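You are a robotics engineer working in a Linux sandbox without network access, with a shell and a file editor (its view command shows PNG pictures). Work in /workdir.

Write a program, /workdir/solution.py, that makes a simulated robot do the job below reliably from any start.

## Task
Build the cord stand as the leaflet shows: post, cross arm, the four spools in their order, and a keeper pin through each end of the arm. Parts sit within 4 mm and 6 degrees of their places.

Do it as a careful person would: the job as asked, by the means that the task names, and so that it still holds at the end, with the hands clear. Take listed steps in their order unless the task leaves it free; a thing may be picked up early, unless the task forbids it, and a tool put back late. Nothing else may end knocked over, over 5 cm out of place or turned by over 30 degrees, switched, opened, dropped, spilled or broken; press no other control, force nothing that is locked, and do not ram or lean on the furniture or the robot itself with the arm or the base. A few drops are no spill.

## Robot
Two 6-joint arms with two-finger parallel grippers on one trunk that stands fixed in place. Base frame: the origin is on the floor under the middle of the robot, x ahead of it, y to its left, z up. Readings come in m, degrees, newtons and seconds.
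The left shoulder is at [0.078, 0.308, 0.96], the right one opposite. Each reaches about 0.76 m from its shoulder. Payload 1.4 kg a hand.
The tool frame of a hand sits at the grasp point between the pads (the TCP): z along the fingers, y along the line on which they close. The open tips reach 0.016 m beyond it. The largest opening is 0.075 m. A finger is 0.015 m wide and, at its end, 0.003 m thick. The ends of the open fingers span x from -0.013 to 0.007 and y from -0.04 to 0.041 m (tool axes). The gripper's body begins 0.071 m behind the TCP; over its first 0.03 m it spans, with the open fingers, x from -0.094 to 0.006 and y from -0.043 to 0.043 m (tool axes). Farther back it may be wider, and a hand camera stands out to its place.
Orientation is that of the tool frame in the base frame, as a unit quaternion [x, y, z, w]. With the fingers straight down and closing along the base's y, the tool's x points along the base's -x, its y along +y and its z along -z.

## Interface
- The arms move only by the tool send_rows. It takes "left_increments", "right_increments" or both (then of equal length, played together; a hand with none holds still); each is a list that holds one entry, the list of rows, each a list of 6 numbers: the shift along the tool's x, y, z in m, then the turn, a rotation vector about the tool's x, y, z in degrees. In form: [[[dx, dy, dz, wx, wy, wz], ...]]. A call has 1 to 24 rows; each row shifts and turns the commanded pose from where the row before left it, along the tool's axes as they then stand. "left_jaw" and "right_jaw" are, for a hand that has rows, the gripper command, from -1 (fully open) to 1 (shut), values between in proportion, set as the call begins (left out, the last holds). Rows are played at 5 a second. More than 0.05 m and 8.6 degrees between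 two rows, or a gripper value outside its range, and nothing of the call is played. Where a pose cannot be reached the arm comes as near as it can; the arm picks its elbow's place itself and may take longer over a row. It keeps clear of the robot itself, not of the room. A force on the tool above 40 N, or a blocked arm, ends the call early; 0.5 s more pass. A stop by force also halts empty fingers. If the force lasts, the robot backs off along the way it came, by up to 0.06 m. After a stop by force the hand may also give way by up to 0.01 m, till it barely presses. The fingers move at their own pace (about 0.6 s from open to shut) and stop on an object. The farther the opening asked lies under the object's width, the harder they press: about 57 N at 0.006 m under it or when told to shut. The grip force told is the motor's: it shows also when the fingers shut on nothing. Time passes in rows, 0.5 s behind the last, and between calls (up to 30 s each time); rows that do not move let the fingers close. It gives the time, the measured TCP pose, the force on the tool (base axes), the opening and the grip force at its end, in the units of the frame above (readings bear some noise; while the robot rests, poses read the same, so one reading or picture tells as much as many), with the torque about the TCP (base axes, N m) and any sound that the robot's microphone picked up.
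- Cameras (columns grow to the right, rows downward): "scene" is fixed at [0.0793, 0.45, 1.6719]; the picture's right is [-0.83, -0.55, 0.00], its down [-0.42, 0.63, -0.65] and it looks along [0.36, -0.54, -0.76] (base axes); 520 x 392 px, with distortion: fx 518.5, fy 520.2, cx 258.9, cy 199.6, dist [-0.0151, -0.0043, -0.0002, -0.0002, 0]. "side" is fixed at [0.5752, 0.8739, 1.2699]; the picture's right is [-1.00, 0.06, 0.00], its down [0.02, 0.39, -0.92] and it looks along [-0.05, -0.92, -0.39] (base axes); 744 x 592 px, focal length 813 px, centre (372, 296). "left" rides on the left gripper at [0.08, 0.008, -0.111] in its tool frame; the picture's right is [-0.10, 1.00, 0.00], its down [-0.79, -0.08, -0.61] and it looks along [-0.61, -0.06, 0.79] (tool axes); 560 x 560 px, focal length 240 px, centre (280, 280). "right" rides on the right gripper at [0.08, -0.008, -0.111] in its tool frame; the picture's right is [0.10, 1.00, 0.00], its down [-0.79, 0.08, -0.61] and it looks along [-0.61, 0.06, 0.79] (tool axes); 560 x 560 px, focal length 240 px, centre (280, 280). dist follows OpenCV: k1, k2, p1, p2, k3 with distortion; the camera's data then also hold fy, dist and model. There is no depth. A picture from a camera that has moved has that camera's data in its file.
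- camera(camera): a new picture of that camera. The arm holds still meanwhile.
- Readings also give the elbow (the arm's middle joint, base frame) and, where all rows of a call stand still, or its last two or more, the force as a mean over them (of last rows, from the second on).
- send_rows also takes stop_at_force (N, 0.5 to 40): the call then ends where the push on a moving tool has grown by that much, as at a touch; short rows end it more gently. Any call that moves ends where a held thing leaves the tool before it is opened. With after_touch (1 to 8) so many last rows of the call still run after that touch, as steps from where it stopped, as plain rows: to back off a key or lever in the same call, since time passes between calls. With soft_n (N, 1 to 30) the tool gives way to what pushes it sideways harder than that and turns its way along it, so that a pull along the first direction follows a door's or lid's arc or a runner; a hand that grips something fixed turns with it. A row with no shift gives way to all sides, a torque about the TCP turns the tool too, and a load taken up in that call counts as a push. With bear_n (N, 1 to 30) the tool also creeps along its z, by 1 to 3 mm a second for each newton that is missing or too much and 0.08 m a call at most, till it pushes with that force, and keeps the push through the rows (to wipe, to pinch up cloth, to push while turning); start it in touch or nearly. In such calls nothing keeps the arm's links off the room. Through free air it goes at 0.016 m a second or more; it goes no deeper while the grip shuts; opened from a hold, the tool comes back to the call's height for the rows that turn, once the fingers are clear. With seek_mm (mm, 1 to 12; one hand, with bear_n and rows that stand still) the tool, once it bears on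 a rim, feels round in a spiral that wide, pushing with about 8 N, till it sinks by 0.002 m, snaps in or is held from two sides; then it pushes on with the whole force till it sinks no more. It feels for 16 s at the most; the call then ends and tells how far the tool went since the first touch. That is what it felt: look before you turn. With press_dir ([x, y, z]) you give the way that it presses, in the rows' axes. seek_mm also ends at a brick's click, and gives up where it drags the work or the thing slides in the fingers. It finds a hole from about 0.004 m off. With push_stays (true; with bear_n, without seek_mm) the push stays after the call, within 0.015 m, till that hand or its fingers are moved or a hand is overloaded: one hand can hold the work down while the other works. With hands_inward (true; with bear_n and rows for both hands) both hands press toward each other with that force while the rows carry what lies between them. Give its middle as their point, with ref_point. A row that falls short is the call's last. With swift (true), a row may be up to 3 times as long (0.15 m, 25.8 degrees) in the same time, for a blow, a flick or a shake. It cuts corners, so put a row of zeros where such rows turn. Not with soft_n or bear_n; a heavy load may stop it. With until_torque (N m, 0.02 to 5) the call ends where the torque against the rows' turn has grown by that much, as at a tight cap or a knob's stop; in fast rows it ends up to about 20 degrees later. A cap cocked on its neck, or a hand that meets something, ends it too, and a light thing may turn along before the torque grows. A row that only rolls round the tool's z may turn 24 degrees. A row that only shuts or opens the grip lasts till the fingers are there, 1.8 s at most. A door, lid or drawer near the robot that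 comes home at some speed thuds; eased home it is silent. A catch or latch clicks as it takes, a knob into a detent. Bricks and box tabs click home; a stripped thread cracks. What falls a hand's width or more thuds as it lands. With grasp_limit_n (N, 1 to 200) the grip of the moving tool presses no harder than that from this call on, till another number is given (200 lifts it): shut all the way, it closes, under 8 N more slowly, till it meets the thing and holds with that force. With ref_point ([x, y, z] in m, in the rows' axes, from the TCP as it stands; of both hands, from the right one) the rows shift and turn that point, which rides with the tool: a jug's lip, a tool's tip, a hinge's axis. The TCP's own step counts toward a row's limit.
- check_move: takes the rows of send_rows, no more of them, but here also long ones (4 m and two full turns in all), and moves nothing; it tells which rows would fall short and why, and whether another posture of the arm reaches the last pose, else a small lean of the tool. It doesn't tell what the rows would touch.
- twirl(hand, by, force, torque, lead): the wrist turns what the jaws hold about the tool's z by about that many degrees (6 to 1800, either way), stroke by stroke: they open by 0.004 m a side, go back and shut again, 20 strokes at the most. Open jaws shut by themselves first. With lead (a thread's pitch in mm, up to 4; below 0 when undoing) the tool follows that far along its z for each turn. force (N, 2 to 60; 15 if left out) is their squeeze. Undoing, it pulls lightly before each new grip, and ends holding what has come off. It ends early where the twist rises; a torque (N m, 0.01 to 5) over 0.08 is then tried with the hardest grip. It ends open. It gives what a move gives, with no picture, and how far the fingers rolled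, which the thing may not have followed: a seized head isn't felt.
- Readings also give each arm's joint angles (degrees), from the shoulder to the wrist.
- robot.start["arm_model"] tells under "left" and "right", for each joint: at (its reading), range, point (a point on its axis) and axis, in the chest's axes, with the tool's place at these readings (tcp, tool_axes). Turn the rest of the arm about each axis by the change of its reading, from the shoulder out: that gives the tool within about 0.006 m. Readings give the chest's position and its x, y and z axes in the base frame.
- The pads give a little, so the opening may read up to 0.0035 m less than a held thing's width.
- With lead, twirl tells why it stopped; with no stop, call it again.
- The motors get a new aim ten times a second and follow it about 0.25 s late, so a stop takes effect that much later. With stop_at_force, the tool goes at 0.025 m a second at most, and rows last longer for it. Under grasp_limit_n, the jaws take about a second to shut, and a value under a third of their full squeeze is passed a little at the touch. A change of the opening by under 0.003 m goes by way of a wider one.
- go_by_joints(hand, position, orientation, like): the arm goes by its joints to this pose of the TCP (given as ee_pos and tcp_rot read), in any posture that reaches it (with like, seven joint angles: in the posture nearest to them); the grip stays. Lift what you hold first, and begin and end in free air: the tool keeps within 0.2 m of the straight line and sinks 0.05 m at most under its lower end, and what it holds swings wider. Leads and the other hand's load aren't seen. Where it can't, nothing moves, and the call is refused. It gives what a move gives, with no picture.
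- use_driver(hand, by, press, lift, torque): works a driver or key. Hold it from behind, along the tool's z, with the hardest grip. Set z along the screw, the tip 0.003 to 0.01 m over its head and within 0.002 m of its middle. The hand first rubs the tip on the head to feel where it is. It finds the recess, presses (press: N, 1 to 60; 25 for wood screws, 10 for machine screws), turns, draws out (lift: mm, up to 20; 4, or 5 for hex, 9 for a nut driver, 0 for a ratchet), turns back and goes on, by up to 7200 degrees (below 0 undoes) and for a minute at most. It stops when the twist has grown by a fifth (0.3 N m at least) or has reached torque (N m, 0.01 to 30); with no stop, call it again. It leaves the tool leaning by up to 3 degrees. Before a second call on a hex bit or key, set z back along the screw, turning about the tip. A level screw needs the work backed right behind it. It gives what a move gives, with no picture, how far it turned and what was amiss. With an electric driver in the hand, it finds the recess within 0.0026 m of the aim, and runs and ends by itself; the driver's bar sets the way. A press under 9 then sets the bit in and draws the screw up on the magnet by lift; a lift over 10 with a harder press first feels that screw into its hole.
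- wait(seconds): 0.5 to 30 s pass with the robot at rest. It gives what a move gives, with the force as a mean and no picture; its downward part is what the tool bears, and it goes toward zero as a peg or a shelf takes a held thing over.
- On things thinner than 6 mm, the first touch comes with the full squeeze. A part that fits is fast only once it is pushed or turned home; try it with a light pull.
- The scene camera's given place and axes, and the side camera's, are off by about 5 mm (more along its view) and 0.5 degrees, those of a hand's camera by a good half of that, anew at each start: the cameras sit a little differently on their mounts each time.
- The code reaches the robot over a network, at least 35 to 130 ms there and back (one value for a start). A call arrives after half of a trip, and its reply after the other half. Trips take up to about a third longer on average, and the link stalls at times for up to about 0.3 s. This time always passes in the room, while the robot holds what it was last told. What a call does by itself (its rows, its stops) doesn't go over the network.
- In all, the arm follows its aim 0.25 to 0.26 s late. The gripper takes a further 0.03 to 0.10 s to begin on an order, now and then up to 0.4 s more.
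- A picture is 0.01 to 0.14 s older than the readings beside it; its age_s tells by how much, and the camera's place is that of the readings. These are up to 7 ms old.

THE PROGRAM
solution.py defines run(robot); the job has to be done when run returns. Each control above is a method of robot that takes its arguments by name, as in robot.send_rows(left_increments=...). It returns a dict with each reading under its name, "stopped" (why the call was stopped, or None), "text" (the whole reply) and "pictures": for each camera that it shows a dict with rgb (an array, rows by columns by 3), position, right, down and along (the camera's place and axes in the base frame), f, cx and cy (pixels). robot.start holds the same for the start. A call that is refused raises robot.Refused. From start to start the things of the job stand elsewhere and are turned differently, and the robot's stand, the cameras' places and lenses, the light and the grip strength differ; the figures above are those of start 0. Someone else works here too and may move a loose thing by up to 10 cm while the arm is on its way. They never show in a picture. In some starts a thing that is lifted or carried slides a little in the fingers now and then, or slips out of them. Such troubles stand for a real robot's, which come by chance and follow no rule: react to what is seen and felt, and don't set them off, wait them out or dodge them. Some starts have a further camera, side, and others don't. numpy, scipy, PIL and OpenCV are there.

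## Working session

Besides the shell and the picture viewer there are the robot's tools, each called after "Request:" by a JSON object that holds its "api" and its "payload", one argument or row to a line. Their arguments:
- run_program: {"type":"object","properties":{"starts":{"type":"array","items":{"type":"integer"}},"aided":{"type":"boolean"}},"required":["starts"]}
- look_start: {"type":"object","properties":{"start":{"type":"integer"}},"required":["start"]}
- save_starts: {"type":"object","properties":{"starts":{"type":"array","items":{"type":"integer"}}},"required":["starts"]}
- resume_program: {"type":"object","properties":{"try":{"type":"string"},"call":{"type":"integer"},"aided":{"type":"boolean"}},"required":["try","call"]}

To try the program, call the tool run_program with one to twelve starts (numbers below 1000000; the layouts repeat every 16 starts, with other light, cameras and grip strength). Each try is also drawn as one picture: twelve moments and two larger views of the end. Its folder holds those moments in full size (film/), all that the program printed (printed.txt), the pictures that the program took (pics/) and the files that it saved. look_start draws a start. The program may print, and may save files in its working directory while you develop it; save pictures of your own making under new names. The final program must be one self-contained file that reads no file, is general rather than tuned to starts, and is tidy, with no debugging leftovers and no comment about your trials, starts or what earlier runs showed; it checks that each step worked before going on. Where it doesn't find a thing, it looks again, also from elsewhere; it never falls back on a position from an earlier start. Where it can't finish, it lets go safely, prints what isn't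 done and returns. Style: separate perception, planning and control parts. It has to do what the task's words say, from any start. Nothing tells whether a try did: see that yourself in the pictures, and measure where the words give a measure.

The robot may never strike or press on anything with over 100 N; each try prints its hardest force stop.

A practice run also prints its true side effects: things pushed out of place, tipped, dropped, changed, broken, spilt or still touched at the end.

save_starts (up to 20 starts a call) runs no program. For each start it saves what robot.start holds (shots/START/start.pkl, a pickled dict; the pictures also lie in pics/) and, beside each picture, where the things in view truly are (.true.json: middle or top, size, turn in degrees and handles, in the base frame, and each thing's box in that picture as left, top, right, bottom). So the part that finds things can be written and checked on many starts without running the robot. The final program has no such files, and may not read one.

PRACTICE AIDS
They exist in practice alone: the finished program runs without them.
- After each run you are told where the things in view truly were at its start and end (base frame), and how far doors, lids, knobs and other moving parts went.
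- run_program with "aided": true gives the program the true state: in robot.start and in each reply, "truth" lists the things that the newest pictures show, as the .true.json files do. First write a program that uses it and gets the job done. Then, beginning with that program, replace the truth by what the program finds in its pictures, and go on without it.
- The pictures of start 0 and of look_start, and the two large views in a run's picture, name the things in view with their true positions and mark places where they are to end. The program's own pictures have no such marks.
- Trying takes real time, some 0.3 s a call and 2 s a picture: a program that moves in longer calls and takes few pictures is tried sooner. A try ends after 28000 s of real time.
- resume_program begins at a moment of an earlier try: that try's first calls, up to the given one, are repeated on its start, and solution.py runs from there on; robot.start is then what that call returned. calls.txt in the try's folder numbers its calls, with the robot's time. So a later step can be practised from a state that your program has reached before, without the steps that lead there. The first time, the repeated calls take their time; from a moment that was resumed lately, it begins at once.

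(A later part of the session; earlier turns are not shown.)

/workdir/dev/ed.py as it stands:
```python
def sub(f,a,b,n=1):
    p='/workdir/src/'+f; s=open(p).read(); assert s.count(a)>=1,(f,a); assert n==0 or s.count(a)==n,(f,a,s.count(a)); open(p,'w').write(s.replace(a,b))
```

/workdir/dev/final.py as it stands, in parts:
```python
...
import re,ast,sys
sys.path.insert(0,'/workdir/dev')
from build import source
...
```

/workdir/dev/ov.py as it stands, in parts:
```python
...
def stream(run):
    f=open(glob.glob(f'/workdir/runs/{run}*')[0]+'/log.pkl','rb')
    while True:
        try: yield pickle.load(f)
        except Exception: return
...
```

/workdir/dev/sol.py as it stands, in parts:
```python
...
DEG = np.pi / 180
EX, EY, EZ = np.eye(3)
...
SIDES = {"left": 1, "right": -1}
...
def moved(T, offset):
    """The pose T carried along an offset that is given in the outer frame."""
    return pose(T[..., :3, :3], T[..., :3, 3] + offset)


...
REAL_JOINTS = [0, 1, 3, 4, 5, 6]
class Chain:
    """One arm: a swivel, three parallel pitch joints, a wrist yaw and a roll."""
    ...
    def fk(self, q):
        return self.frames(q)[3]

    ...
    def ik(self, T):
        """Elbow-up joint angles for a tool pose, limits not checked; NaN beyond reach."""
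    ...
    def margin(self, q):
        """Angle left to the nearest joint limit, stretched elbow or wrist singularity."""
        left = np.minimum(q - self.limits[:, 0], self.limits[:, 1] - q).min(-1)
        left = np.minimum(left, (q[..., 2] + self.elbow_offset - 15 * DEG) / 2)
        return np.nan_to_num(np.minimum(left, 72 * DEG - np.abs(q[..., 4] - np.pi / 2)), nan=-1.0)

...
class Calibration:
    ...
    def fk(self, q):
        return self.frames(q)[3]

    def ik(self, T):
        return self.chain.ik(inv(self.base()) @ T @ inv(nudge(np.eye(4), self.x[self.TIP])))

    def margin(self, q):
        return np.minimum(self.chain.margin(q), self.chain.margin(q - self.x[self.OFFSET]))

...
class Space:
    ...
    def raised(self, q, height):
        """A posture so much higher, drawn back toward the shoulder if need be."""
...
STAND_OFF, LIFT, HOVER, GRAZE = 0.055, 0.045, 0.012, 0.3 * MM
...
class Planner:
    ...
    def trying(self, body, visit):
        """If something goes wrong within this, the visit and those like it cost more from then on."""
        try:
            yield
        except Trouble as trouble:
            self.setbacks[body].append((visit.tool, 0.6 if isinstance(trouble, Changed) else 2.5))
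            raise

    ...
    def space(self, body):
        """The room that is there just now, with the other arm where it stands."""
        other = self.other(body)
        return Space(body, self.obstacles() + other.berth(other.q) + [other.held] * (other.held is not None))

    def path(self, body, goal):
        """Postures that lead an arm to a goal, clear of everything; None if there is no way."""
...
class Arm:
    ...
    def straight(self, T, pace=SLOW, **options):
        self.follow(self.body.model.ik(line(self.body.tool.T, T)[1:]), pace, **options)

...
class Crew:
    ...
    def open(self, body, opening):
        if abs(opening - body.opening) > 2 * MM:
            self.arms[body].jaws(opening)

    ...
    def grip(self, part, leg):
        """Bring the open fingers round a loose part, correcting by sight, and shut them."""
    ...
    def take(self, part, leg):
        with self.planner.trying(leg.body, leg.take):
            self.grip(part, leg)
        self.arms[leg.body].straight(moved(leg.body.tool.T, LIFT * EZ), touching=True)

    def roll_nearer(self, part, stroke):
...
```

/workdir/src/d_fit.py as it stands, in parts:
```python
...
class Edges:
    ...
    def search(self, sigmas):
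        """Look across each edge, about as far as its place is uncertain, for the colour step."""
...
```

```bash
cd /workdir/dev && cat > /tmp/e.py <<'E'
import sys; sys.path.insert(0,'/workdir/dev')
from ed import sub
sub('i_job.py','''        with self.planner.trying(leg.body, leg.take):
            self.grip(part, leg)
        self.arms[leg.body].straight(moved(leg.body.tool.T, LIFT * EZ), touching=True)
''','''        """Grip a loose part and lift it."""
        body = leg.body
        with self.planner.trying(body, leg.take):
            self.grip(part, leg)
        self.arms[body].straight(body.model.fk(self.planner.space(body).raised(body.q, LIFT)), touching=True)
''')
E
python /tmp/e.py; grep -n "def take" -A8 ../src/i_job.py; cd .. && python dev/final.py && cp solution.py v/final_3.py; python dev/build.py dev/tail.py
cd dev && cat > /tmp/l3.py <<'E'
import sys; sys.path.insert(0,'/workdir/dev')
import ov, numpy as np, glob
from sol import *
np.set_printoptions(precision=1,suppress=True,linewidth=200)
# margin of the straight lift, at every grip in the logged tries
out=[]
for run in sorted(glob.glob('/workdir/runs/02[023]_*')):
    run=run.split('/')[-1]; shut=False
    for a,b,c in ov.stream(run):
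        if a=='start': ch={s:Chain(c,s) for s in SIDES}
        if a=='send_rows':
            for s in SIDES:
                if b.get(s+'_jaw')==1 and c[s+'_grip_width']>.002:
                    q=np.array(c[s+'_joint angles'])[REAL_JOINTS]*DEG
                    out.append((ch[s].margin(ch[s].ik(moved(ch[s].fk(q),LIFT*EZ)))/DEG,run,c[s+'_grip_width']))
print(len(out)); [print(round(float(m),1),r,w) for m,r,w in sorted(out)[:14]]
E
python /tmp/l3.py
```

```text
164:    def take(self, part, leg):
165-        """Grip a loose part and lift it."""
166-        body = leg.body
167-        with self.planner.trying(body, leg.take):
168-            self.grip(part, leg)
169-        self.arms[body].straight(body.model.fk(self.planner.space(body).raised(body.q, LIFT)), touching=True)
170-
171-    def roll_nearer(self, part, stroke):
172-        """Roll a far spool toward the robot; it then has to be found anew."""
2796 lines
never read: ['_', '_arm', '_pin', '_post', '_spool']
338
-57.3 023_start120 0.0419
-57.3 023_start120 0.0419
4.0 020_start54 0.0337
4.5 022_start110 0.0454
5.5 022_start109 0.0338
5.5 022_start112 0.0337
6.0 023_start125 0.0115
6.0 023_start125 0.0338
6.7 022_start106 0.0436
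6.8 020_start80 0.0113
7.0 022_start128 0.0338
7.2 020_start80 0.0339
7.7 022_start128 0.0115
8.1 022_start111 0.0339
```

Request:
{"api": "run_program", "payload": {
  "starts": [126,127,129,130,131,132,133,134,135,136,137,138]
}}

```text
start 126: the program ran to its end; ended at 957 s after 528 calls; force stops 0; side effects: none; picture: runs/024_start126/film.png
truly, at the start (base frame, m): stand post middle [0.35, -0.125, 0.811], turned -90.0 degrees; cross arm middle [0.571, -0.067, 0.759], turned 122.0 degrees; black cord spool middle [0.255, 0.18, 0.764], turned 165.0 degrees; red cord spool middle [0.332, 0.346, 0.773], turned 146.0 degrees; green cord spool middle [0.387, 0.479, 0.765], turned 9.0 degrees; blue cord spool middle [0.593, 0.129, 0.764], turned 174.0 degrees; keeper pin middle [0.342, -0.088, 0.756], turned -92.0 degrees; keeper pin middle [0.329, -0.18, 0.756], turned 165.0 degrees; stand foot middle [0.385, 0.025, 0.767], turned -90.0 degrees; blue work board middle [0.425, 0.025, 0.756], turned -90.0 degrees
truly, at the end (base frame, m): stand post middle [0.385, 0.025, 0.819], turned -90.0 degrees; cross arm middle [0.385, 0.026, 0.881], turned 90.0 degrees; black cord spool middle [0.385, 0.063, 0.887], turned 90.0 degrees; red cord spool middle [0.385, -0.012, 0.887], turned 90.0 degrees; green cord spool middle [0.385, 0.103, 0.887], turned -90.0 degrees; blue cord spool middle [0.385, -0.052, 0.887], turned 89.0 degrees; keeper pin middle [0.385, -0.085, 0.891], turned 168.0 degrees; keeper pin middle [0.386, 0.136, 0.891], turned -10.0 degrees
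Trying again (cross arm): the cross arm did not enter.
Trying again (cross arm): the cross arm did not enter.
Trying again (cross arm): the cross arm lies otherwise than planned.
Trying again (cross arm): the cross arm can't be reached.
Trying again (cross arm): the cross arm lies otherwise than planned.
Trying again (cross arm): the cross arm lies otherwise than planned.
The cord stand is built.

start 127: the program ran to its end; ended at 817 s after 398 calls; force stops 0; side effects: none; picture: runs/024_start127/film.png
truly, at the start (base frame, m): stand post middle [0.35, -0.275, 0.811], turned -90.0 degrees; cross arm middle [0.568, -0.336, 0.763], turned -54.0 degrees; black cord spool middle [0.276, -0.038, 0.764], turned 107.0 degrees; red cord spool middle [0.444, 0.174, 0.773], turned 87.0 degrees; green cord spool middle [0.299, 0.255, 0.764], turned 158.0 degrees; blue cord spool middle [0.555, 0.202, 0.768], turned 172.0 degrees; keeper pin middle [0.382, -0.27, 0.756], turned 151.0 degrees; keeper pin middle [0.317, -0.456, 0.755], turned 171.0 degrees; stand foot middle [0.385, -0.125, 0.767], turned -90.0 degrees; blue work board middle [0.425, -0.125, 0.756], turned -90.0 degrees
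truly, at the end (base frame, m): stand post middle [0.385, -0.125, 0.819], turned -90.0 degrees; cross arm middle [0.385, -0.125, 0.881], turned 90.0 degrees; black cord spool middle [0.385, -0.088, 0.887], turned 90.0 degrees; red cord spool middle [0.385, -0.162, 0.887], turned 90.0 degrees; green cord spool middle [0.385, -0.047, 0.887], turned 90.0 degrees; blue cord spool middle [0.385, -0.202, 0.887], turned 90.0 degrees; keeper pin middle [0.385, -0.235, 0.891], turned 179.0 degrees; keeper pin middle [0.385, -0.014, 0.891], turned -9.0 degrees
Trying again (red spool): the red spool has slid in the fingers.
Trying again (red spool): the red spool has slid in the fingers.
The cord stand is built.

start 129: the program ran to its end; ended at 2079 s after 811 calls; force stops 0; side effects: twine red on the floor; picture: runs/024_start129/film.png
truly, at the start (base frame, m): stand post middle [0.4, -0.175, 0.811], turned -90.0 degrees; cross arm middle [0.527, -0.272, 0.768], turned -85.0 degrees; black cord spool middle [0.328, -0.045, 0.764], turned 109.0 degrees; red cord spool middle [0.309, 0.096, 0.764], turned -125.0 degrees; green cord spool middle [0.572, 0.036, 0.773], turned -27.0 degrees; blue cord spool middle [0.345, 0.257, 0.769], turned 22.0 degrees; keeper pin middle [0.423, -0.221, 0.756], turned 45.0 degrees; keeper pin middle [0.319, -0.268, 0.759], turned 45.0 degrees; stand foot middle [0.435, -0.025, 0.767], turned -90.0 degrees; blue work board middle [0.475, -0.025, 0.756], turned -90.0 degrees
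truly, at the end (base frame, m): stand post middle [0.435, -0.025, 0.819], turned -90.0 degrees; cross arm middle [0.435, -0.025, 0.881], turned -90.0 degrees; black cord spool middle [0.328, -0.045, 0.764], turned 109.0 degrees; red cord spool middle [-0.185, 0.736, 0.025], turned -133.0 degrees; green cord spool middle [0.572, 0.036, 0.773], turned -27.0 degrees; blue cord spool middle [0.345, 0.257, 0.769], turned 21.0 degrees; keeper pin middle [0.422, -0.222, 0.756], turned 45.0 degrees; keeper pin middle [0.319, -0.268, 0.759], turned 45.0 degrees
Trying again (red spool): stopped in row 15 (left hand): the held thing left the tool; the commanded pose is now the measured one.
Trying again (red spool): the red spool was not found.
Trying again (red spool): the red spool was not found.
Trying again (red spool): the red spool was not found.
Trying again (red spool): the red spool was not found.
Trying again (red spool): the red spool was not found.
Trying again (red spool): the red spool was not found.
Trying again (red spool): the red spool was not found.
Trying again (red spool): the red spool was not found.
Trying again (red spool): the red spool was not found.
Trying again (red spool): the red spool was not found.
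Trying again (red spool): the red spool was not found.
Giving up: the red spool was not found.
Not in place: red spool, black spool, blue spool, green spool, right keeper pin, left keeper pin.

start 130: the program ran to its end; ended at 664 s after 339 calls; force stops 0; side effects: none; picture: runs/024_start130/film.png
truly, at the start (base frame, m): stand post middle [0.4, -0.125, 0.811], turned -90.0 degrees; cross arm middle [0.311, -0.123, 0.759], turned 100.0 degrees; black cord spool middle [0.392, 0.332, 0.774], turned 139.0 degrees; red cord spool middle [0.311, 0.187, 0.764], turned -2.0 degrees; green cord spool middle [0.59, 0.294, 0.773], turned -86.0 degrees; blue cord spool middle [0.305, 0.109, 0.764], turned 158.0 degrees; keeper pin middle [0.329, 0.048, 0.759], turned 105.0 degrees; keeper pin middle [0.329, -0.322, 0.759], turned 54.0 degrees; stand foot middle [0.435, 0.025, 0.767], turned -90.0 degrees; blue work board middle [0.475, 0.025, 0.756], turned -90.0 degrees
truly, at the end (base frame, m): stand post middle [0.435, 0.025, 0.819], turned -90.0 degrees; cross arm middle [0.435, 0.025, 0.881], turned 90.0 degrees; black cord spool middle [0.435, 0.062, 0.887], turned 90.0 degrees; red cord spool middle [0.436, -0.012, 0.887], turned -90.0 degrees; green cord spool middle [0.435, 0.103, 0.887], turned -90.0 degrees; blue cord spool middle [0.436, -0.054, 0.887], turned 90.0 degrees; keeper pin middle [0.436, -0.086, 0.891], turned 117.0 degrees; keeper pin middle [0.435, 0.136, 0.891], turned 32.0 degrees
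The cord stand is built.

start 131: the program ran to its end; ended at 777 s after 367 calls; force stops 0; side effects: none; picture: runs/024_start131/film.png
truly, at the start (base frame, m): stand post middle [0.35, -0.125, 0.811], turned -90.0 degrees; cross arm middle [0.534, -0.097, 0.768], turned 101.0 degrees; black cord spool middle [0.559, 0.362, 0.768], turned -139.0 degrees; red cord spool middle [0.597, 0.22, 0.764], turned 25.0 degrees; green cord spool middle [0.248, -0.017, 0.764], turned -83.0 degrees; blue cord spool middle [0.576, 0.082, 0.764], turned 129.0 degrees; keeper pin middle [0.432, -0.173, 0.756], turned -12.0 degrees; keeper pin middle [0.304, -0.341, 0.759], turned -171.0 degrees
truly, at the end (base frame, m): stand post middle [0.385, 0.026, 0.819], turned -90.0 degrees; cross arm middle [0.386, 0.025, 0.881], turned 90.0 degrees; black cord spool middle [0.386, 0.062, 0.887], turned 90.0 degrees; red cord spool middle [0.385, -0.012, 0.887], turned -90.0 degrees; green cord spool middle [0.386, 0.103, 0.887], turned -90.0 degrees; blue cord spool middle [0.386, -0.052, 0.887], turned 90.0 degrees; keeper pin middle [0.386, 0.136, 0.891], turned 155.0 degrees; keeper pin middle [0.386, -0.085, 0.891], turned 9.0 degrees
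truly, parts that move: brown mailer right front ear turns from 90 (shut) to 0 (open) degrees: -0 at the start, -0 to -0 on the way, -0 at the end; brown mailer front wall turns from 90 (shut) to 0 (open) degrees: 0 at the start, 0 to 0 on the way, 0 at the end
Trying again (red spool): stopped in row 22 (left hand): the held thing left the tool; the commanded pose is now the measured one.
Trying again (green spool): the green spool has slid in the fingers.
The cord stand is built.

start 132: the program ran to its end; ended at 763 s after 367 calls; force stops 0; side effects: none; picture: runs/024_start132/film.png
truly, at the start (base frame, m): stand post middle [0.35, -0.125, 0.811], turned -90.0 degrees; cross arm middle [0.555, -0.085, 0.766], turned 57.0 degrees; black cord spool middle [0.283, 0.312, 0.768], turned 161.0 degrees; red cord spool middle [0.517, 0.071, 0.773], turned 83.0 degrees; green cord spool middle [0.257, 0.236, 0.764], turned 117.0 degrees; blue cord spool middle [0.368, 0.17, 0.773], turned -162.0 degrees; keeper pin middle [0.438, -0.083, 0.755], turned -76.0 degrees; keeper pin middle [0.253, -0.266, 0.759], turned -71.0 degrees; stand foot middle [0.385, 0.025, 0.767], turned -90.0 degrees; blue work board middle [0.425, 0.025, 0.756], turned -90.0 degrees
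truly, at the end (base frame, m): stand post middle [0.385, 0.025, 0.819], turned -90.0 degrees; cross arm middle [0.386, 0.025, 0.881], turned 91.0 degrees; black cord spool middle [0.385, 0.062, 0.887], turned 91.0 degrees; red cord spool middle [0.386, -0.012, 0.887], turned 91.0 degrees; green cord spool middle [0.384, 0.102, 0.887], turned 91.0 degrees; blue cord spool middle [0.387, -0.052, 0.887], turned -89.0 degrees; keeper pin middle [0.384, 0.136, 0.891], turned 167.0 degrees; keeper pin middle [0.387, -0.085, 0.891], turned -95.0 degrees
The cord stand is built.

start 133: the program ran to its end; ended at 941 s after 511 calls; force stops 0; side effects: none; picture: runs/024_start133/film.png
truly, at the start (base frame, m): stand post middle [0.4, -0.275, 0.811], turned -90.0 degrees; cross arm middle [0.615, -0.153, 0.764], turned -49.0 degrees; black cord spool middle [0.607, 0.156, 0.768], turned -142.0 degrees; red cord spool middle [0.371, 0.019, 0.773], turned -158.0 degrees; green cord spool middle [0.319, -0.053, 0.764], turned -1.0 degrees; blue cord spool middle [0.365, 0.229, 0.768], turned 119.0 degrees; keeper pin middle [0.415, -0.239, 0.756], turned 112.0 degrees; keeper pin middle [0.341, -0.381, 0.759], turned -29.0 degrees; stand foot middle [0.435, -0.125, 0.767], turned -90.0 degrees; blue work board middle [0.475, -0.125, 0.756], turned -90.0 degrees
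truly, at the end (base frame, m): stand post middle [0.435, -0.125, 0.819], turned 0.0 degrees; cross arm middle [0.435, -0.125, 0.881], turned -90.0 degrees; black cord spool middle [0.435, -0.088, 0.887], turned 90.0 degrees; red cord spool middle [0.435, -0.162, 0.887], turned -90.0 degrees; green cord spool middle [0.435, -0.048, 0.887], turned 90.0 degrees; blue cord spool middle [0.434, -0.202, 0.887], turned 90.0 degrees; keeper pin middle [0.436, -0.014, 0.891], turned 159.0 degrees; keeper pin middle [0.435, -0.236, 0.891], turned 6.0 degrees
Trying again (post): the post has slid in the fingers.
Trying again (cross arm): the cross arm did not enter.
Trying again (cross arm): the cross arm did not enter.
The cord stand is built.

start 134: the program ran to its end; ended at 771 s after 383 calls; force stops 0; side effects: none; picture: runs/024_start134/film.png
truly, at the start (base frame, m): stand post middle [0.35, -0.175, 0.811], turned -90.0 degrees; cross arm middle [0.564, -0.26, 0.765], turned -136.0 degrees; black cord spool middle [0.558, 0.099, 0.768], turned -6.0 degrees; red cord spool middle [0.259, 0.012, 0.764], turned 146.0 degrees; green cord spool middle [0.322, 0.169, 0.773], turned -66.0 degrees; blue cord spool middle [0.641, 0.184, 0.764], turned -60.0 degrees; keeper pin middle [0.389, -0.209, 0.755], turned 136.0 degrees; keeper pin middle [0.315, -0.279, 0.755], turned -141.0 degrees; stand foot middle [0.385, -0.025, 0.767], turned -90.0 degrees; blue work board middle [0.425, -0.025, 0.756], turned -90.0 degrees
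truly, at the end (base frame, m): stand post middle [0.385, -0.025, 0.819], turned -90.0 degrees; cross arm middle [0.386, -0.025, 0.881], turned -89.0 degrees; black cord spool middle [0.385, 0.012, 0.887], turned -89.0 degrees; red cord spool middle [0.386, -0.062, 0.887], turned -89.0 degrees; green cord spool middle [0.385, 0.053, 0.887], turned -89.0 degrees; blue cord spool middle [0.386, -0.102, 0.887], turned -89.0 degrees; keeper pin middle [0.385, 0.086, 0.891], turned -2.0 degrees; keeper pin middle [0.387, -0.136, 0.891], turned -148.0 degrees
The cord stand is built.

start 135: the program ran to its end; ended at 675 s after 324 calls; force stops 0; side effects: none; picture: runs/024_start135/film.png
truly, at the start (base frame, m): stand post middle [0.45, -0.125, 0.811], turned -90.0 degrees; cross arm middle [0.662, -0.109, 0.764], turned -99.0 degrees; black cord spool middle [0.456, 0.468, 0.765], turned -143.0 degrees; red cord spool middle [0.498, 0.27, 0.773], turned 38.0 degrees; green cord spool middle [0.363, 0.132, 0.764], turned 131.0 degrees; blue cord spool middle [0.487, 0.189, 0.773], turned 58.0 degrees; keeper pin middle [0.542, -0.231, 0.755], turned -168.0 degrees; keeper pin middle [0.454, -0.287, 0.755], turned 60.0 degrees; stand foot middle [0.485, 0.025, 0.767], turned -90.0 degrees; blue work board middle [0.525, 0.025, 0.756], turned -90.0 degrees
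truly, at the end (base frame, m): stand post middle [0.485, 0.026, 0.819], turned -90.0 degrees; cross arm middle [0.485, 0.025, 0.881], turned -89.0 degrees; black cord spool middle [0.485, 0.062, 0.887], turned 91.0 degrees; red cord spool middle [0.486, -0.012, 0.887], turned -89.0 degrees; green cord spool middle [0.484, 0.102, 0.887], turned 91.0 degrees; blue cord spool middle [0.486, -0.052, 0.887], turned -89.0 degrees; keeper pin middle [0.487, -0.086, 0.891], turned 168.0 degrees; keeper pin middle [0.484, 0.136, 0.891], turned 121.0 degrees
Trying again (left keeper pin): the keeper pin lies otherwise than planned.
Trying again (left keeper pin): a part has been moved.
The cord stand is built.

start 136: the program ran to its end; ended at 848 s after 409 calls; force stops 0; side effects: none; picture: runs/024_start136/film.png
truly, at the start (base frame, m): stand post middle [0.35, -0.125, 0.811], turned -90.0 degrees; cross arm middle [0.612, -0.085, 0.759], turned 94.0 degrees; black cord spool middle [0.38, 0.155, 0.773], turned -102.0 degrees; red cord spool middle [0.542, 0.403, 0.764], turned -116.0 degrees; green cord spool middle [0.327, 0.233, 0.773], turned -117.0 degrees; blue cord spool middle [0.599, 0.11, 0.764], turned -38.0 degrees; keeper pin middle [0.404, -0.215, 0.756], turned -164.0 degrees; keeper pin middle [0.263, -0.272, 0.759], turned -76.0 degrees; stand foot middle [0.385, 0.025, 0.767], turned -90.0 degrees; blue work board middle [0.425, 0.025, 0.756], turned -90.0 degrees
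truly, at the end (base frame, m): stand post middle [0.385, 0.025, 0.819], turned -90.0 degrees; cross arm middle [0.385, 0.026, 0.881], turned 90.0 degrees; black cord spool middle [0.385, 0.063, 0.887], turned -90.0 degrees; red cord spool middle [0.385, -0.012, 0.887], turned 90.0 degrees; green cord spool middle [0.385, 0.103, 0.887], turned 90.0 degrees; blue cord spool middle [0.385, -0.053, 0.887], turned -90.0 degrees; keeper pin middle [0.385, 0.136, 0.891], turned -9.0 degrees; keeper pin middle [0.385, -0.085, 0.891], turned 116.0 degrees
Trying again (right keeper pin): the keeper pin has slid in the fingers.
Trying again (right keeper pin): the keeper pin has slid in the fingers.
The cord stand is built.

start 137: the program ran to its end; ended at 659 s after 326 calls; force stops 0; side effects: none; picture: runs/024_start137/film.png
truly, at the start (base frame, m): stand post middle [0.35, -0.075, 0.811], turned -90.0 degrees; cross arm middle [0.486, -0.221, 0.768], turned -116.0 degrees; black cord spool middle [0.354, 0.456, 0.76], turned -69.0 degrees; red cord spool middle [0.506, 0.387, 0.773], turned -23.0 degrees; green cord spool middle [0.401, 0.256, 0.774], turned 114.0 degrees; blue cord spool middle [0.583, 0.213, 0.764], turned -147.0 degrees; keeper pin middle [0.35, -0.15, 0.769], turned -90.0 degrees; keeper pin middle [0.3, -0.187, 0.759], turned 101.0 degrees; stand foot middle [0.385, 0.075, 0.767], turned -90.0 degrees; blue work board middle [0.425, 0.075, 0.756], turned -90.0 degrees
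truly, at the end (base frame, m): stand post middle [0.385, 0.075, 0.819], turned -90.0 degrees; cross arm middle [0.386, 0.076, 0.881], turned -91.0 degrees; black cord spool middle [0.386, 0.113, 0.887], turned 89.0 degrees; red cord spool middle [0.385, 0.039, 0.887], turned -91.0 degrees; green cord spool middle [0.387, 0.154, 0.887], turned 89.0 degrees; blue cord spool middle [0.384, -0.003, 0.887], turned 89.0 degrees; keeper pin middle [0.387, 0.186, 0.891], turned -108.0 degrees; keeper pin middle [0.384, -0.035, 0.891], turned 94.0 degrees
The cord stand is built.

start 138: the program ran to its end; ended at 968 s after 456 calls; force stops 0; side effects: none; picture: runs/024_start138/film.png
truly, at the start (base frame, m): stand post middle [0.45, -0.075, 0.811], turned -90.0 degrees; cross arm middle [0.621, -0.049, 0.768], turned 111.0 degrees; black cord spool middle [0.367, 0.053, 0.764], turned 113.0 degrees; red cord spool middle [0.612, 0.297, 0.773], turned 110.0 degrees; green cord spool middle [0.544, 0.406, 0.771], turned -80.0 degrees; blue cord spool middle [0.687, 0.197, 0.76], turned -109.0 degrees; keeper pin middle [0.468, -0.109, 0.755], turned 107.0 degrees; keeper pin middle [0.577, -0.233, 0.755], turned 125.0 degrees; stand foot middle [0.485, 0.075, 0.767], turned -90.0 degrees; blue work board middle [0.525, 0.075, 0.756], turned -90.0 degrees
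truly, at the end (base frame, m): stand post middle [0.485, 0.075, 0.819], turned -90.0 degrees; cross arm middle [0.485, 0.075, 0.881], turned 90.0 degrees; black cord spool middle [0.485, 0.112, 0.887], turned 90.0 degrees; red cord spool middle [0.485, 0.038, 0.887], turned 90.0 degrees; green cord spool middle [0.486, 0.154, 0.887], turned -90.0 degrees; blue cord spool middle [0.485, -0.002, 0.887], turned 90.0 degrees; keeper pin middle [0.486, 0.186, 0.891], turned 41.0 degrees; keeper pin middle [0.485, -0.035, 0.891], turned 21.0 degrees
Trying again (black spool): the black spool did not enter.
The cord stand is built.
```

```bash
cd /workdir; grep -n -B10 -A12 -m1 "TROUBLE" runs/024_start129/notes.txt | cut -c1-220
```

```text
46-[ 83  174s p32]    miss [ 0.1 -0.2  0.6] [ 0.2  0.1 -0.1] True 0.91 base [-0.1  0.   0.   0.1  0.2  0.1]
47-[ 86  179s p33] look right True 0.89 1684 [ 0.  -0.3 -0.2  0.1 -0.   0.1]
48-[ 87  179s p34]       measure post built 0.2 229 [0. 0. 0. 0. 0. 0.]
49-[ 87  179s p34]    in seat 0.88 1 [-0.3  0.5  0.6  0.1  0.   0. ]
50-[ 89  186s p34] RESULT cross arm [-0.3  0.5  0.6  0.1  0.   0. ]
51-[ 89  186s p34] fetch red spool left True 0.08 width 44.0 0.0 0.0
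52-[ 94  200s p35]       measure green spool loose 0.93 362 [ 0.   1.2 -1.2 -0.4  0.1  0. ]
53-[ 98  206s p36]    jaws left 42.3
54-[ 99  209s p36] deliver red spool ('left', True, np.float64(0.0))
55-[100  213s p36] text stopped in row 15 (left hand): the held thing left the tool; the commanded pose is now the measured one heard: thud
56:[100  213s p36] TROUBLE stopped in row 15 (left hand): the held thing left the tool; the commanded pose is now the measured one
57-[101  214s p36] text None heard: thud, thud
58-[102  216s p36]    jaws left 0.0
59-[103  216s p37] look scene True 0.97 1214 [0. 0. 0. 0. 0. 0.]
60-[104  216s p38] look side True 0.97 910 [0. 0. 0. 0. 0. 0.]
61-[104  216s p38] find red spool  False False
62-[106  220s p39] find red spool  False False
63-[108  224s p40] find red spool  False False
64-[111  232s p41] find red spool  False False
65-[115  245s p42] find red spool  False False
66-[118  254s p43] find red spool  False False
67-[120  260s p44] find red spool  False False
68-[124  273s p45]       measure green spool loose 0.69 81 [-0.   0.3  0.2 -0.  -0.  -0. ]
```

```bash
cd /workdir && grep -n -m1 -B52 "TROUBLE the cross arm did not" runs/024_start126/notes.txt | cut -c1-170
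```

```text
47-[ 82  204s p27]       colours black spool 0.63 True
48-[ 83  204s p28]       measure cross arm held 0.8 1162 [ 0.7 -1.1 -1.4  1.7  1.8 -1.5]
49-[ 83  204s p28]    miss [-0.1  3.8 33.8] [-3.1  2.6 -0.8] True 0.8 base [-0.1 -0.1  0.  -0.2  0.2 -0. ]
50-[ 88  213s p28]       reach 5 calls, miss [ 0.5 -0.  -1.1] [ 0.1 -0.  -0.1]
51-[ 89  213s p29]       measure black spool loose 0.6 70 [-0.1  0.3 -0.  -0.2  0.  -0. ]
52-[ 89  213s p29]       colours black spool 0.41 True
53-[ 90  213s p30]    miss [-0.7 -0.9 22.4] [-0.2 -0.1  0.3] True 0.85 base [-0.1 -0.1  0.  -0.2  0.2 -0.1]
54-[ 91  216s p30] entered [ 3.5 15.1] [ 0.  -0.4 -1.4]
55-[ 92  216s p31]       measure black spool loose 0.62 42 [-1.3  7.3 -0.4  3.1  4.7 -0. ]
56-[ 92  216s p31]       colours black spool 0.23 True
57-[ 92  216s p31] find black spool near True [-168.3  162.6   16.4]
58-[ 93  216s p32]    miss [ 0.3 -2.5 15.7] [ 1.5 -1.3  1.2] True 0.86 base [-0.3 -0.5  0.1 -0.9  0.7 -0.1]
59-[ 95  219s p33]       measure black spool loose 0.67 62 [-0.3  1.7 -0.3  0.5  0.7 -0. ]
60-[ 95  219s p33]       colours black spool 0.41 True
61-[ 96  219s p34]    miss [-0.2 -2.3 23.2] [ 0.2 -0.3  0.6] True 0.82 base [-0.1  0.  -0.1  0.   0.1 -0.1]
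62-[102  229s p34]       reach 6 calls, miss [-0.3 -0.1 -0.7] [ 0.1 -0.  -0.1]
63-[103  229s p35]       measure black spool loose 0.57 37 [-0.2  1.3  0.4 -0.2  1.2 -0. ]
64-[103  229s p35]       colours black spool 0.63 True
65-[104  229s p36]    miss [ 0.   0.1 23.1] [-0.2 -0.1  0.1] True 0.84 base [-0.1 -0.  -0.1  0.   0.1 -0.1]
66-[105  232s p36] entered [ 3.9 14.3] [-1.  -0.4 -1.9]
67-[107  232s p38]    miss [ 0.3 -2.5 14.6] [ 1.4 -1.7  1.6] True 0.87 base [-0.2 -0.6  0.  -1.   0.5  0.1]
68-[109  235s p39]       measure black spool loose 0.79 61 [-0.3  1.6 -0.1  0.3  0.5 -0. ]
69-[110  235s p40]    miss [ 1.5 -2.5 24. ] [ 0.6 -1.1  0.7] True 0.8 base [-0.1  0.  -0.   0.1  0.1  0. ]
70-[114  238s p42]    miss [ 0.3  1.  23.4] [-0.3  0.1 -0.4] True 0.83 base [-0.1  0.1  0.   0.1  0.1  0. ]
71-[115  241s p42] entered [ 4.2 13.8] [-1.1  0.9 -1.4]
72-[116  241s p43] look right True 0.89 1403 [ 0.2 -0.   0.1  0.   0.   0. ]
73-[117  241s p44]    miss [-0.3 -2.5 14. ] [ 1.1 -2.7  2.8] True 0.88 base [-0.3 -0.9  0.2 -2.1  0.2  0. ]
74-[119  244s p45] look right True 0.88 1392 [-0.2 -0.  -0.1  0.  -0.  -0. ]
75-[119  244s p45]       measure black spool loose 0.68 80 [-0.1  0.6  0.2 -0.1  0.2  0. ]
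76-[119  244s p45]       colours black spool 0.68 True
77-[120  244s p46]       measure post built 0.94 283 [-0.  -1.5 -0.3  2.3 -0.1 -0.1]
78-[120  244s p46]    miss [ 3.3 -2.2 25.7] [ 0.3 -1.4  1.1] True 0.74 base [-0.1  0.1 -0.   0.2  0.1 -0. ]
79-[124  249s p48]    miss [ 0.1  0.5 21.2] [-0.3  0.2 -0.1] True 0.86 base [-0.2  0.1 -0.   0.2  0.1 -0. ]
80-[125  251s p48] entered [ 2.2 14.2] [ 0.4  0.  -1.6]
81-[127  251s p50]    miss [-0.3 -2.  14.4] [ 0.5 -1.4  2. ] True 0.89 base [-0.1 -0.6  0.2 -1.2 -0.3  0.2]
82-[130  254s p52]    miss [ 0.3  0.6 22.2] [ 0.1 -0.7  0.5] True 0.84 base [-0.1  0.1 -0.1  0.2  0.1  0. ]
83-[132  254s p54]    miss [ 0.3  0.6 22.2] [ 0.  -0.6  0.5] True 0.83 base [-0.1  0.1 -0.1  0.2  0.1  0. ]
84-[133  257s p54] entered [ 3.8 15.3] [ 0.7 -0.2 -0.9]
85-[134  257s p55] look right True 0.89 1402 [-0.9  0.6 -0.1 -0.1 -0.2 -0. ]
86-[135  257s p56]       measure post built 0.93 250 [ 0.1  1.1  0.2 -2.5 -0.4  0.2]
87-[135  257s p56]    miss [-0.1 -2.2 14.6] [ 0.7 -1.8  3. ] True 0.89 base [ 0.4 -1.6  0.2 -2.3 -0.3  0.2]
88-[138  259s p58]       measure post built 0.96 273 [-0.1 -1.1 -0.2  2.6  0.4 -0.3]
89-[138  259s p58]    miss [ 2.9 -0.8 23.1] [ 0.2 -0.4  0.6] True 0.79 base [-0.1  0.1 -0.   0.2  0.1 -0. ]
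90-[143  268s p58]       reach 5 calls, miss [-0.4  0.1 -1.3] [ 0.1 -0.1  0. ]
91-[145  268s p60]    miss [-0.1  0.5 21.9] [-0.2  0.  -0. ] True 0.86 base [-0.1  0.1 -0.   0.2  0.1 -0. ]
92-[146  271s p60] entered [ 3.7 14.7] [-0.3 -1.2 -2.3]
93-[147  271s p61] look right True 0.9 1389 [ 0.3 -0.4  0.1  0.1  0.   0. ]
94-[148  271s p62]    miss [ 0.7 -2.2 14.9] [ 1.4 -1.   1.5] True 0.9 base [-0.2 -0.6  0.1 -1.   0.4  0.1]
95-[150  274s p63] look right True 0.9 1394 [-0.2 -0.1 -0.1  0.  -0.   0. ]
96-[150  274s p63]       measure black spool loose 0.67 68 [-0.3  1.  -2.9  0.7 -1.7  0. ]
97-[150  274s p63]       colours black spool 0.5 True
98-[151  274s p64]    miss [ 3.6 -3.4 26.8] [ 0.9 -0.5  0.8] True 0.82 base [-0.1  0.1 -0.   0.1  0.1 -0. ]
99:[152  276s p64] TROUBLE the cross arm did not enter
```

```bash
cd /workdir && cat > dev/t_enter.py <<'E'
import re,glob,sys,collections,numpy as np
D={'post':28,'cross arm':20,'red spool':107,'black spool':107,'blue spool':67,'green spool':67,'keeper pin':23}
rows=collections.defaultdict(list)
for f in sorted(glob.glob('/workdir/runs/'+sys.argv[1]+'_*/notes.txt')):
    part=None; pend=False
    for l in open(f):
        m=re.search(r'\] deliver ([a-z ]+?) (\(|None)',l)
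        if m: part=m.group(1)
        if '] entered' in l: pend=True
        m=re.search(r'miss \[([^\]]*)\] \[[^\]]*\] (\w+)',l)
        if m and pend and '   miss' in l:
            x=np.array(m.group(1).split(),float); pend=False
            rows[part.split()[-1]].append((D[part]-x[2],np.hypot(*x[:2]),m.group(2),f.split('/')[-2]))
for k,v in rows.items():
    print(k,len(v),np.histogram([r[0] for r in v],[-99,0,1,2,3,4,5,6,7,8,9,10,99])[0])
    bad=collections.defaultdict(list)
    for r in v:
        if r[0]<=6 or r[1]>=5 or r[2]!='True': bad[r[3]].append('%.1f/%.1f%s'%(r[0],r[1],'' if r[2]=='True' else '?'))
    for run,b in bad.items(): print('   ',run,' '.join(b))
E
python dev/t_enter.py '02[0234]'
```

```text
post 50 [ 0  0  0  2  0  0  0  0  1 12 12 23]
    020_start80 2.3/1.4
    024_start130 2.7/1.3
arm 74 [ 0  0  2  0  0  5  6  1  0  0  7 53]
    020_start82 11.2/1.8?
    024_start126 4.3/2.5 5.4/2.5 6.0/2.5 5.6/2.0 5.4/2.2 5.1/2.3 4.8/1.9 4.4/2.1 4.6/2.0 5.1/1.7 4.9/1.8 5.0/1.9
    024_start133 10.0/0.8? 11.6/1.9? 12.0/2.9? 11.2/1.0? 11.5/1.9? 1.7/3.8? 10.8/1.4? 11.8/0.4? 11.1/1.9? 12.2/1.3? 9.3/0.1? 1.8/2.4?
    024_start134 14.0/1.8?
spool 198 [ 0  0  2  0  0  2  0  0  8 50 74 62]
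    022_start103 4.8/7.7
    023_start114 10.5/8.1
    023_start115 8.8/6.2
    024_start131 9.0/5.2
    024_start138 9.0/0.6? 9.2/14.0 10.1/15.2 1.5/2.6? 4.6/16.0 1.2/3.1?
pin 109 [ 0  2  4  1  4  3  0  3  9 21 25 37]
    020_start54 3.5/0.8 3.8/0.6 3.0/0.9
    020_start83 4.8/1.1
    020_start86 4.3/0.3
    020_start89 1.7/2.8
    022_start104 3.4/4.5
    022_start108 4.5/3.2
    022_start110 0.8/2.8
    022_start111 1.4/4.0
    022_start112 2.9/1.5
    023_start123 0.9/2.6
    024_start132 1.8/3.6
    024_start136 1.6/1.0 10.0/5.4
```

```bash
cd /workdir && awk '/deliver cross arm/{f=1} f' runs/024_start133/notes.txt | head -34 | cut -c1-150; echo ......; awk '/deliver black spool/{f=1} f' runs/024_start138/notes.txt | grep -v "loose\|colours" | head -50 | cut -c1-150
```

```text
[ 92  221s p29] deliver cross arm ('right', True, np.float64(0.2))
[ 93  225s p29]    watch cost inf
[ 93  225s p29] watcher False False
[ 94  225s p30]       measure post built None 9 [0. 0. 0. 0. 0. 0.]
[ 94  225s p30]    miss [ 1.5  1.  35.5] [-1.3 -1.5 -0.2] False 0.95 base [ 0.5 -0.3  0.4 -0.1 -0.7 -0.2]
[ 98  235s p30]       reach 4 calls, miss [ 0.2 -0.2 -0.2] [ 0.3 -0.1  0. ]
[ 99  235s p31]       measure post built None 15 [0. 0. 0. 0. 0. 0.]
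[ 99  235s p31]    miss [-0.5 -0.4 23.2] [-0.4  0.2  0. ] False 0.95 base [ 0.5 -0.3  0.4 -0.1 -0.7 -0.2]
[100  235s p32]       measure post built None 15 [0. 0. 0. 0. 0. 0.]
[100  235s p32]    miss [-0.5 -0.4 23.1] [-0.4  0.2  0. ] False 0.95 base [ 0.5 -0.3  0.4 -0.1 -0.7 -0.2]
[101  235s p33]       measure post built None 15 [0. 0. 0. 0. 0. 0.]
[101  235s p33]    miss [-0.6 -0.4 23.1] [-0.5  0.2  0. ] False 0.95 base [ 0.5 -0.3  0.4 -0.1 -0.7 -0.2]
[102  239s p33] entered [ 0.8 10. ] [ 0.6 -0.2 -2.5]
[103  239s p34]       measure post built None 4 [0. 0. 0. 0. 0. 0.]
[103  239s p34]    miss [-0.3 -0.7 10. ] [ 0.2 -0.2  0. ] False 0.86 base [ 0.5 -0.3  0.4 -0.1 -0.7 -0.2]
[105  241s p35]       measure post built None 5 [0. 0. 0. 0. 0. 0.]
[105  241s p35]    miss [-1.1 -0.  21.7] [ 0.1 -0.  -0.2] False 0.96 base [ 0.5 -0.3  0.4 -0.1 -0.7 -0.2]
[108  244s p36]       measure post built None 12 [0. 0. 0. 0. 0. 0.]
[108  244s p36]    miss [ 0.2  0.7 22.3] [-0.1 -0.1 -0.1] False 0.93 base [ 0.5 -0.3  0.4 -0.1 -0.7 -0.2]
[109  244s p37]       measure post built None 12 [0. 0. 0. 0. 0. 0.]
[109  244s p37]    miss [ 0.3  0.7 22.3] [-0.2 -0.2 -0.1] False 0.95 base [ 0.5 -0.3  0.4 -0.1 -0.7 -0.2]
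[110  244s p38]       measure post built None 12 [0. 0. 0. 0. 0. 0.]
[110  244s p38]    miss [ 0.3  0.7 22.3] [-0.2 -0.2 -0.1] False 0.93 base [ 0.5 -0.3  0.4 -0.1 -0.7 -0.2]
[111  247s p38] entered [1.3 8.5] [ 0.6  0.  -1.5]
[112  247s p39]       measure post built None 0 [0. 0. 0. 0. 0. 0.]
[112  247s p39]    miss [-1.6  1.   8.4] [-0.1  0.1 -0.1] False 0.94 base [ 0.5 -0.3  0.4 -0.1 -0.7 -0.2]
[114  250s p40]       measure post built None 5 [0. 0. 0. 0. 0. 0.]
[114  250s p40]    miss [-2.5  1.6 23.7] [-0.2  0.2 -0.2] False 0.95 base [ 0.5 -0.3  0.4 -0.1 -0.7 -0.2]
[116  252s p41]       measure post built None 17 [0. 0. 0. 0. 0. 0.]
[116  252s p41]    miss [ 0.6  0.1 23.6] [ 0.1 -0.3  0.3] False 0.93 base [ 0.5 -0.3  0.4 -0.1 -0.7 -0.2]
[117  252s p42]       measure post built None 17 [0. 0. 0. 0. 0. 0.]
[117  252s p42]    miss [ 0.7  0.1 23.6] [ 0.1 -0.3  0.3] False 0.93 base [ 0.5 -0.3  0.4 -0.1 -0.7 -0.2]
[118  252s p43]       measure post built None 17 [0. 0. 0. 0. 0. 0.]
[118  252s p43]    miss [ 0.7  0.  23.5] [ 0.  -0.3  0.3] False 0.92 base [ 0.5 -0.3  0.4 -0.1 -0.7 -0.2]
......
[153  335s p46] deliver black spool ('left', True, np.float64(0.0))
[155  341s p46]    watch cost inf
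[155  341s p46] watcher False False
[156  341s p47]       measure black spool held 0.73 373 [-1.  -0.  -2.5  0.2  0.9 -0. ]
[156  341s p47]    miss [ -2.1  -3.8 126.3] [-0.4  0.4  0.2] True 0.73 base [-0.1  0.1 -0.  -0.  -0.2  0.5]
[158  345s p48]    miss [ -0.8   1.  110.1] [-0.2  0.5 -0.1] True 0.78 base [-0.   0.  -0.  -0.   0.1  0.1]
[159  347s p48] entered [ 0.7 97.7] [ 0.8 -0.3 -0.1]
[160  347s p49]       measure cross arm built None 39 [0. 0. 0. 0. 0. 0.]
[160  347s p49]    miss [-0.5  0.4 98. ] [-0.3  0.1  0.2] False 0.74 base [-0.   0.  -0.  -0.   0.1  0.1]
[162  349s p50]       measure cross arm built 0.68 43 [-0. -0.  0.  0. -0.  0.]
[162  349s p50]    miss [ -4.   -0.4 111.7] [-0.6 -0.   0.3] True 0.75 base [-0.   0.  -0.  -0.   0.1  0.1]
[164  351s p51]       measure cross arm built 0.67 40 [ 0.  0. -0. -0.  0. -0.]
[164  351s p51]    miss [ -0.5   0.3 111.5] [-0.1  0.1 -0. ] True 0.74 base [-0.   0.  -0.  -0.   0.1  0.1]
[165  354s p51] entered [ 1.3 98.9] [-0.3  0.   0. ]
[166  354s p52]       measure cross arm built 0.97 46 [ 0.3  1.3  0.6  0.  -3.7  5.6]
[166  354s p52]    miss [  6.6 -12.4  97.8] [-0.2 -6.7 -0.4] True 0.76 base [ 1.5  1.4  0.6  0.  -3.6  5.7]
[168  356s p53]       measure cross arm built 0.96 43 [-0.4 -1.2 -0.6 -0.1  3.6 -5.9]
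[168  356s p53]    miss [ -4.8  -0.  113.6] [-0.6  0.1 -0.2] True 0.75 base [ 0.   0.  -0.  -0.  -0.  -0.2]
[169  358s p53]       reach 1 calls, miss [-0.4  2.  -0.7] [-0.1 -0.2 -0.1]
[170  358s p54]       measure cross arm built 0.66 40 [ 0.  -0.   0.   0.  -0.   0.1]
[170  358s p54]    miss [  1.1   0.3 112.7] [0.2 0.2 0.1] True 0.75 base [ 0.  -0.   0.   0.  -0.1 -0.1]
[171  360s p54] entered [ 1.4 97.3] [ 0.2  0.  -1.2]
[172  360s p55]       measure cross arm built 0.94 51 [-0.5  0.9  0.4  0.1 -4.   5.9]
[172  360s p55]       measure black spool held 0.7 366 [-0.1  0.  -0.5 -0.  -0.  -0. ]
[172  360s p55]    miss [  7.3 -13.3  96.9] [-0.3 -7.  -0.5] True 0.7 base [ 0.9  1.   0.5  0.1 -4.1  5.7]
[174  362s p56]       measure cross arm built 0.91 40 [ 0.3 -1.  -0.4 -0.1  3.8 -6.3]
[174  362s p56]    miss [ -3.9  -0.5 111.4] [-0.5  1.  -0.3] True 0.75 base [ 0.1 -0.1  0.   0.  -0.3 -0.6]
[178  369s p56]       reach 4 calls, miss [ 0.2  1.  -0.8] [-0.1 -0.2 -0.1]
[179  369s p57]       measure cross arm built 0.84 65 [-1.8  0.5  0.3 -0.2 -3.7  5.9]
[179  369s p57]    miss [  9.7 -14.3 112.8] [ 0.2 -6.3 -0.2] True 0.75 base [-0.4  0.5  0.4 -0.2 -4.   5.3]
[183  374s p58]       measure cross arm built None 38 [0. 0. 0. 0. 0. 0.]
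[183  374s p58]    miss [ -0.1  -0.5 111.1] [-0.   0.4  0. ] False 0.75 base [-0.4  0.5  0.4 -0.2 -4.   5.3]
[184  374s p59]       measure cross arm built None 38 [0. 0. 0. 0. 0. 0.]
[184  374s p59]    miss [ -0.   -0.6 111.1] [0.  0.5 0.1] False 0.75 base [-0.4  0.5  0.4 -0.2 -4.   5.3]
[185  377s p59] entered [  2.6 104.2] [-0.2  0.3 -0.5]
[186  377s p60]       measure cross arm built None 39 [0. 0. 0. 0. 0. 0.]
[186  377s p60]       measure black spool held 0.72 367 [-0.1 -0.  -0.  -0.   0.   0. ]
[186  377s p60]    miss [ -2.1  -1.6 105.5] [-0.5  2.1 -0. ] False 0.72 base [-0.4  0.5  0.4 -0.2 -4.   5.3]
[188  379s p61]       measure cross arm built None 39 [0. 0. 0. 0. 0. 0.]
[188  379s p61]       measure black spool held 0.72 364 [-0. -0. -0. -0. -0.  0.]
[188  379s p61]    miss [ -2.1  -2.  112. ] [-0.5  1.9 -0.1] False 0.72 base [-0.4  0.5  0.4 -0.2 -4.   5.3]
[192  384s p62]       measure cross arm built None 39 [0. 0. 0. 0. 0. 0.]
[192  384s p62]    miss [  0.5   0.4 110.9] [ 0.1  0.1 -0. ] False 0.75 base [-0.4  0.5  0.4 -0.2 -4.   5.3]
[193  384s p63]       measure cross arm built None 39 [0. 0. 0. 0. 0. 0.]
[193  384s p63]    miss [  0.5   0.4 110.9] [ 0.1  0.1 -0. ] False 0.75 base [-0.4  0.5  0.4 -0.2 -4.   5.3]
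[194  384s p64]       measure cross arm built None 39 [0. 0. 0. 0. 0. 0.]
[194  384s p64]    miss [  0.5   0.3 111. ] [ 0.1  0.2 -0. ] False 0.75 base [-0.4  0.5  0.4 -0.2 -4.   5.3]
[195  387s p64] entered [  1.2 104.7] [ 0.2 -0.1  0.8]
[196  387s p65]       measure cross arm built 0.87 41 [ 1.6 -1.  -0.2  0.1  2.7 -7. ]
[196  387s p65]    miss [ -4.8  15.3 102.4] [-0.   9.6 -0.9] True 0.75 base [ 0.4 -0.3  0.3  0.  -1.3 -1.7]
```

```bash
cd /workdir && grep -c "watcher True True" runs/02[0234]_*/notes.txt | awk -F: '{s+=$2} END{print s" with watcher"}'; grep -H "watcher False\|watcher True False" runs/02[0234]_*/notes.txt | cut -c1-90; ls runs/024_start133/*.pkl runs/024_start138/*.pkl; cat dev/job.py; grep -h "watch cost" runs/02[0234]_*/notes.txt | awk '{print int($NF)}' | sort -n | uniq -c | tr '\n' ';'
```

```text
353 with watcher
runs/020_start80/notes.txt:[260  516s p84] watcher False False
runs/020_start81/notes.txt:[141  288s p46] watcher False False
runs/020_start82/notes.txt:[113  223s p41] watcher False False
runs/020_start84/notes.txt:[250  517s p79] watcher False False
runs/020_start88/notes.txt:[105  220s p34] watcher False False
runs/020_start89/notes.txt:[109  236s p34] watcher False False
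runs/020_start90/notes.txt:[145  324s p46] watcher False False
runs/022_start104/notes.txt:[110  239s p38] watcher False False
runs/022_start104/notes.txt:[144  311s p45] watcher False False
runs/022_start106/notes.txt:[121  287s p41] watcher False False
runs/022_start106/notes.txt:[154  353s p49] watcher False False
runs/022_start108/notes.txt:[206  436s p63] watcher False False
runs/022_start110/notes.txt:[115  266s p38] watcher False False
runs/022_start110/notes.txt:[188  411s p57] watcher False False
runs/022_start111/notes.txt:[122  273s p38] watcher False False
runs/022_start111/notes.txt:[152  328s p45] watcher False False
runs/022_start111/notes.txt:[183  387s p53] watcher False False
runs/022_start112/notes.txt:[231  491s p75] watcher False False
runs/022_start122/notes.txt:[110  272s p36] watcher False False
runs/022_start122/notes.txt:[141  336s p43] watcher False False
runs/022_start128/notes.txt:[249  513s p78] watcher False False
runs/023_start113/notes.txt:[150  322s p46] watcher False False
runs/023_start115/notes.txt:[211  437s p70] watcher False False
runs/023_start120/notes.txt:[107  229s p36] watcher False False
runs/023_start124/notes.txt:[171  360s p52] watcher False False
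runs/024_start126/notes.txt:[288  494s p123] watcher False False
runs/024_start127/notes.txt:[131  275s p42] watcher False False
runs/024_start127/notes.txt:[247  515s p74] watcher False False
runs/024_start130/notes.txt:[152  307s p52] watcher False False
runs/024_start131/notes.txt:[236  504s p76] watcher False False
runs/024_start131/notes.txt:[257  536s p82] watcher False False
runs/024_start133/notes.txt:[ 93  225s p29] watcher False False
runs/024_start133/notes.txt:[157  298s p60] watcher False False
runs/024_start133/notes.txt:[418  746s p149] watcher False False
runs/024_start135/notes.txt:[153  305s p52] watcher False False
runs/024_start136/notes.txt:[105  236s p34] watcher False False
runs/024_start137/notes.txt:[113  238s p38] watcher False False
runs/024_start138/notes.txt:[122  277s p38] watcher False False
runs/024_start138/notes.txt:[155  341s p46] watcher False False
runs/024_start133/job_155_t.pkl
runs/024_start133/job_33_t.pkl
runs/024_start133/log.pkl
runs/024_start138/job_210_t.pkl
runs/024_start138/log.pkl
import sys,time,numpy as np
g={'__name__':'solution'}
def load_solution(path='/workdir/solution.py'):
    exec(compile(open(path).read(),'solution.py','exec'),g); return g
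def upgrade(J):
    """Bring an older dump up to the present code."""
    W,P=J.world,J.planner
    W.wall=g['Node'](np.eye(4),W.board,g['wall_shape']())
    P.grips={p.kind.name:g['Grips'](p.kind) for p in W.parts[:3]+W.pins[:1]}
    if not hasattr(P,'setbacks'): P.setbacks={b:[] for b in P.bodies.values()}
    return J
def renew(J):
    for b in J.planner.bodies.values(): b.place()
    J.planner.setbacks={b:[] for b in J.planner.setbacks}; return J
     41 0;    105 1;    107 2;     82 3;     21 4;     18 5;     11 6;      6 7;      1 8;
```

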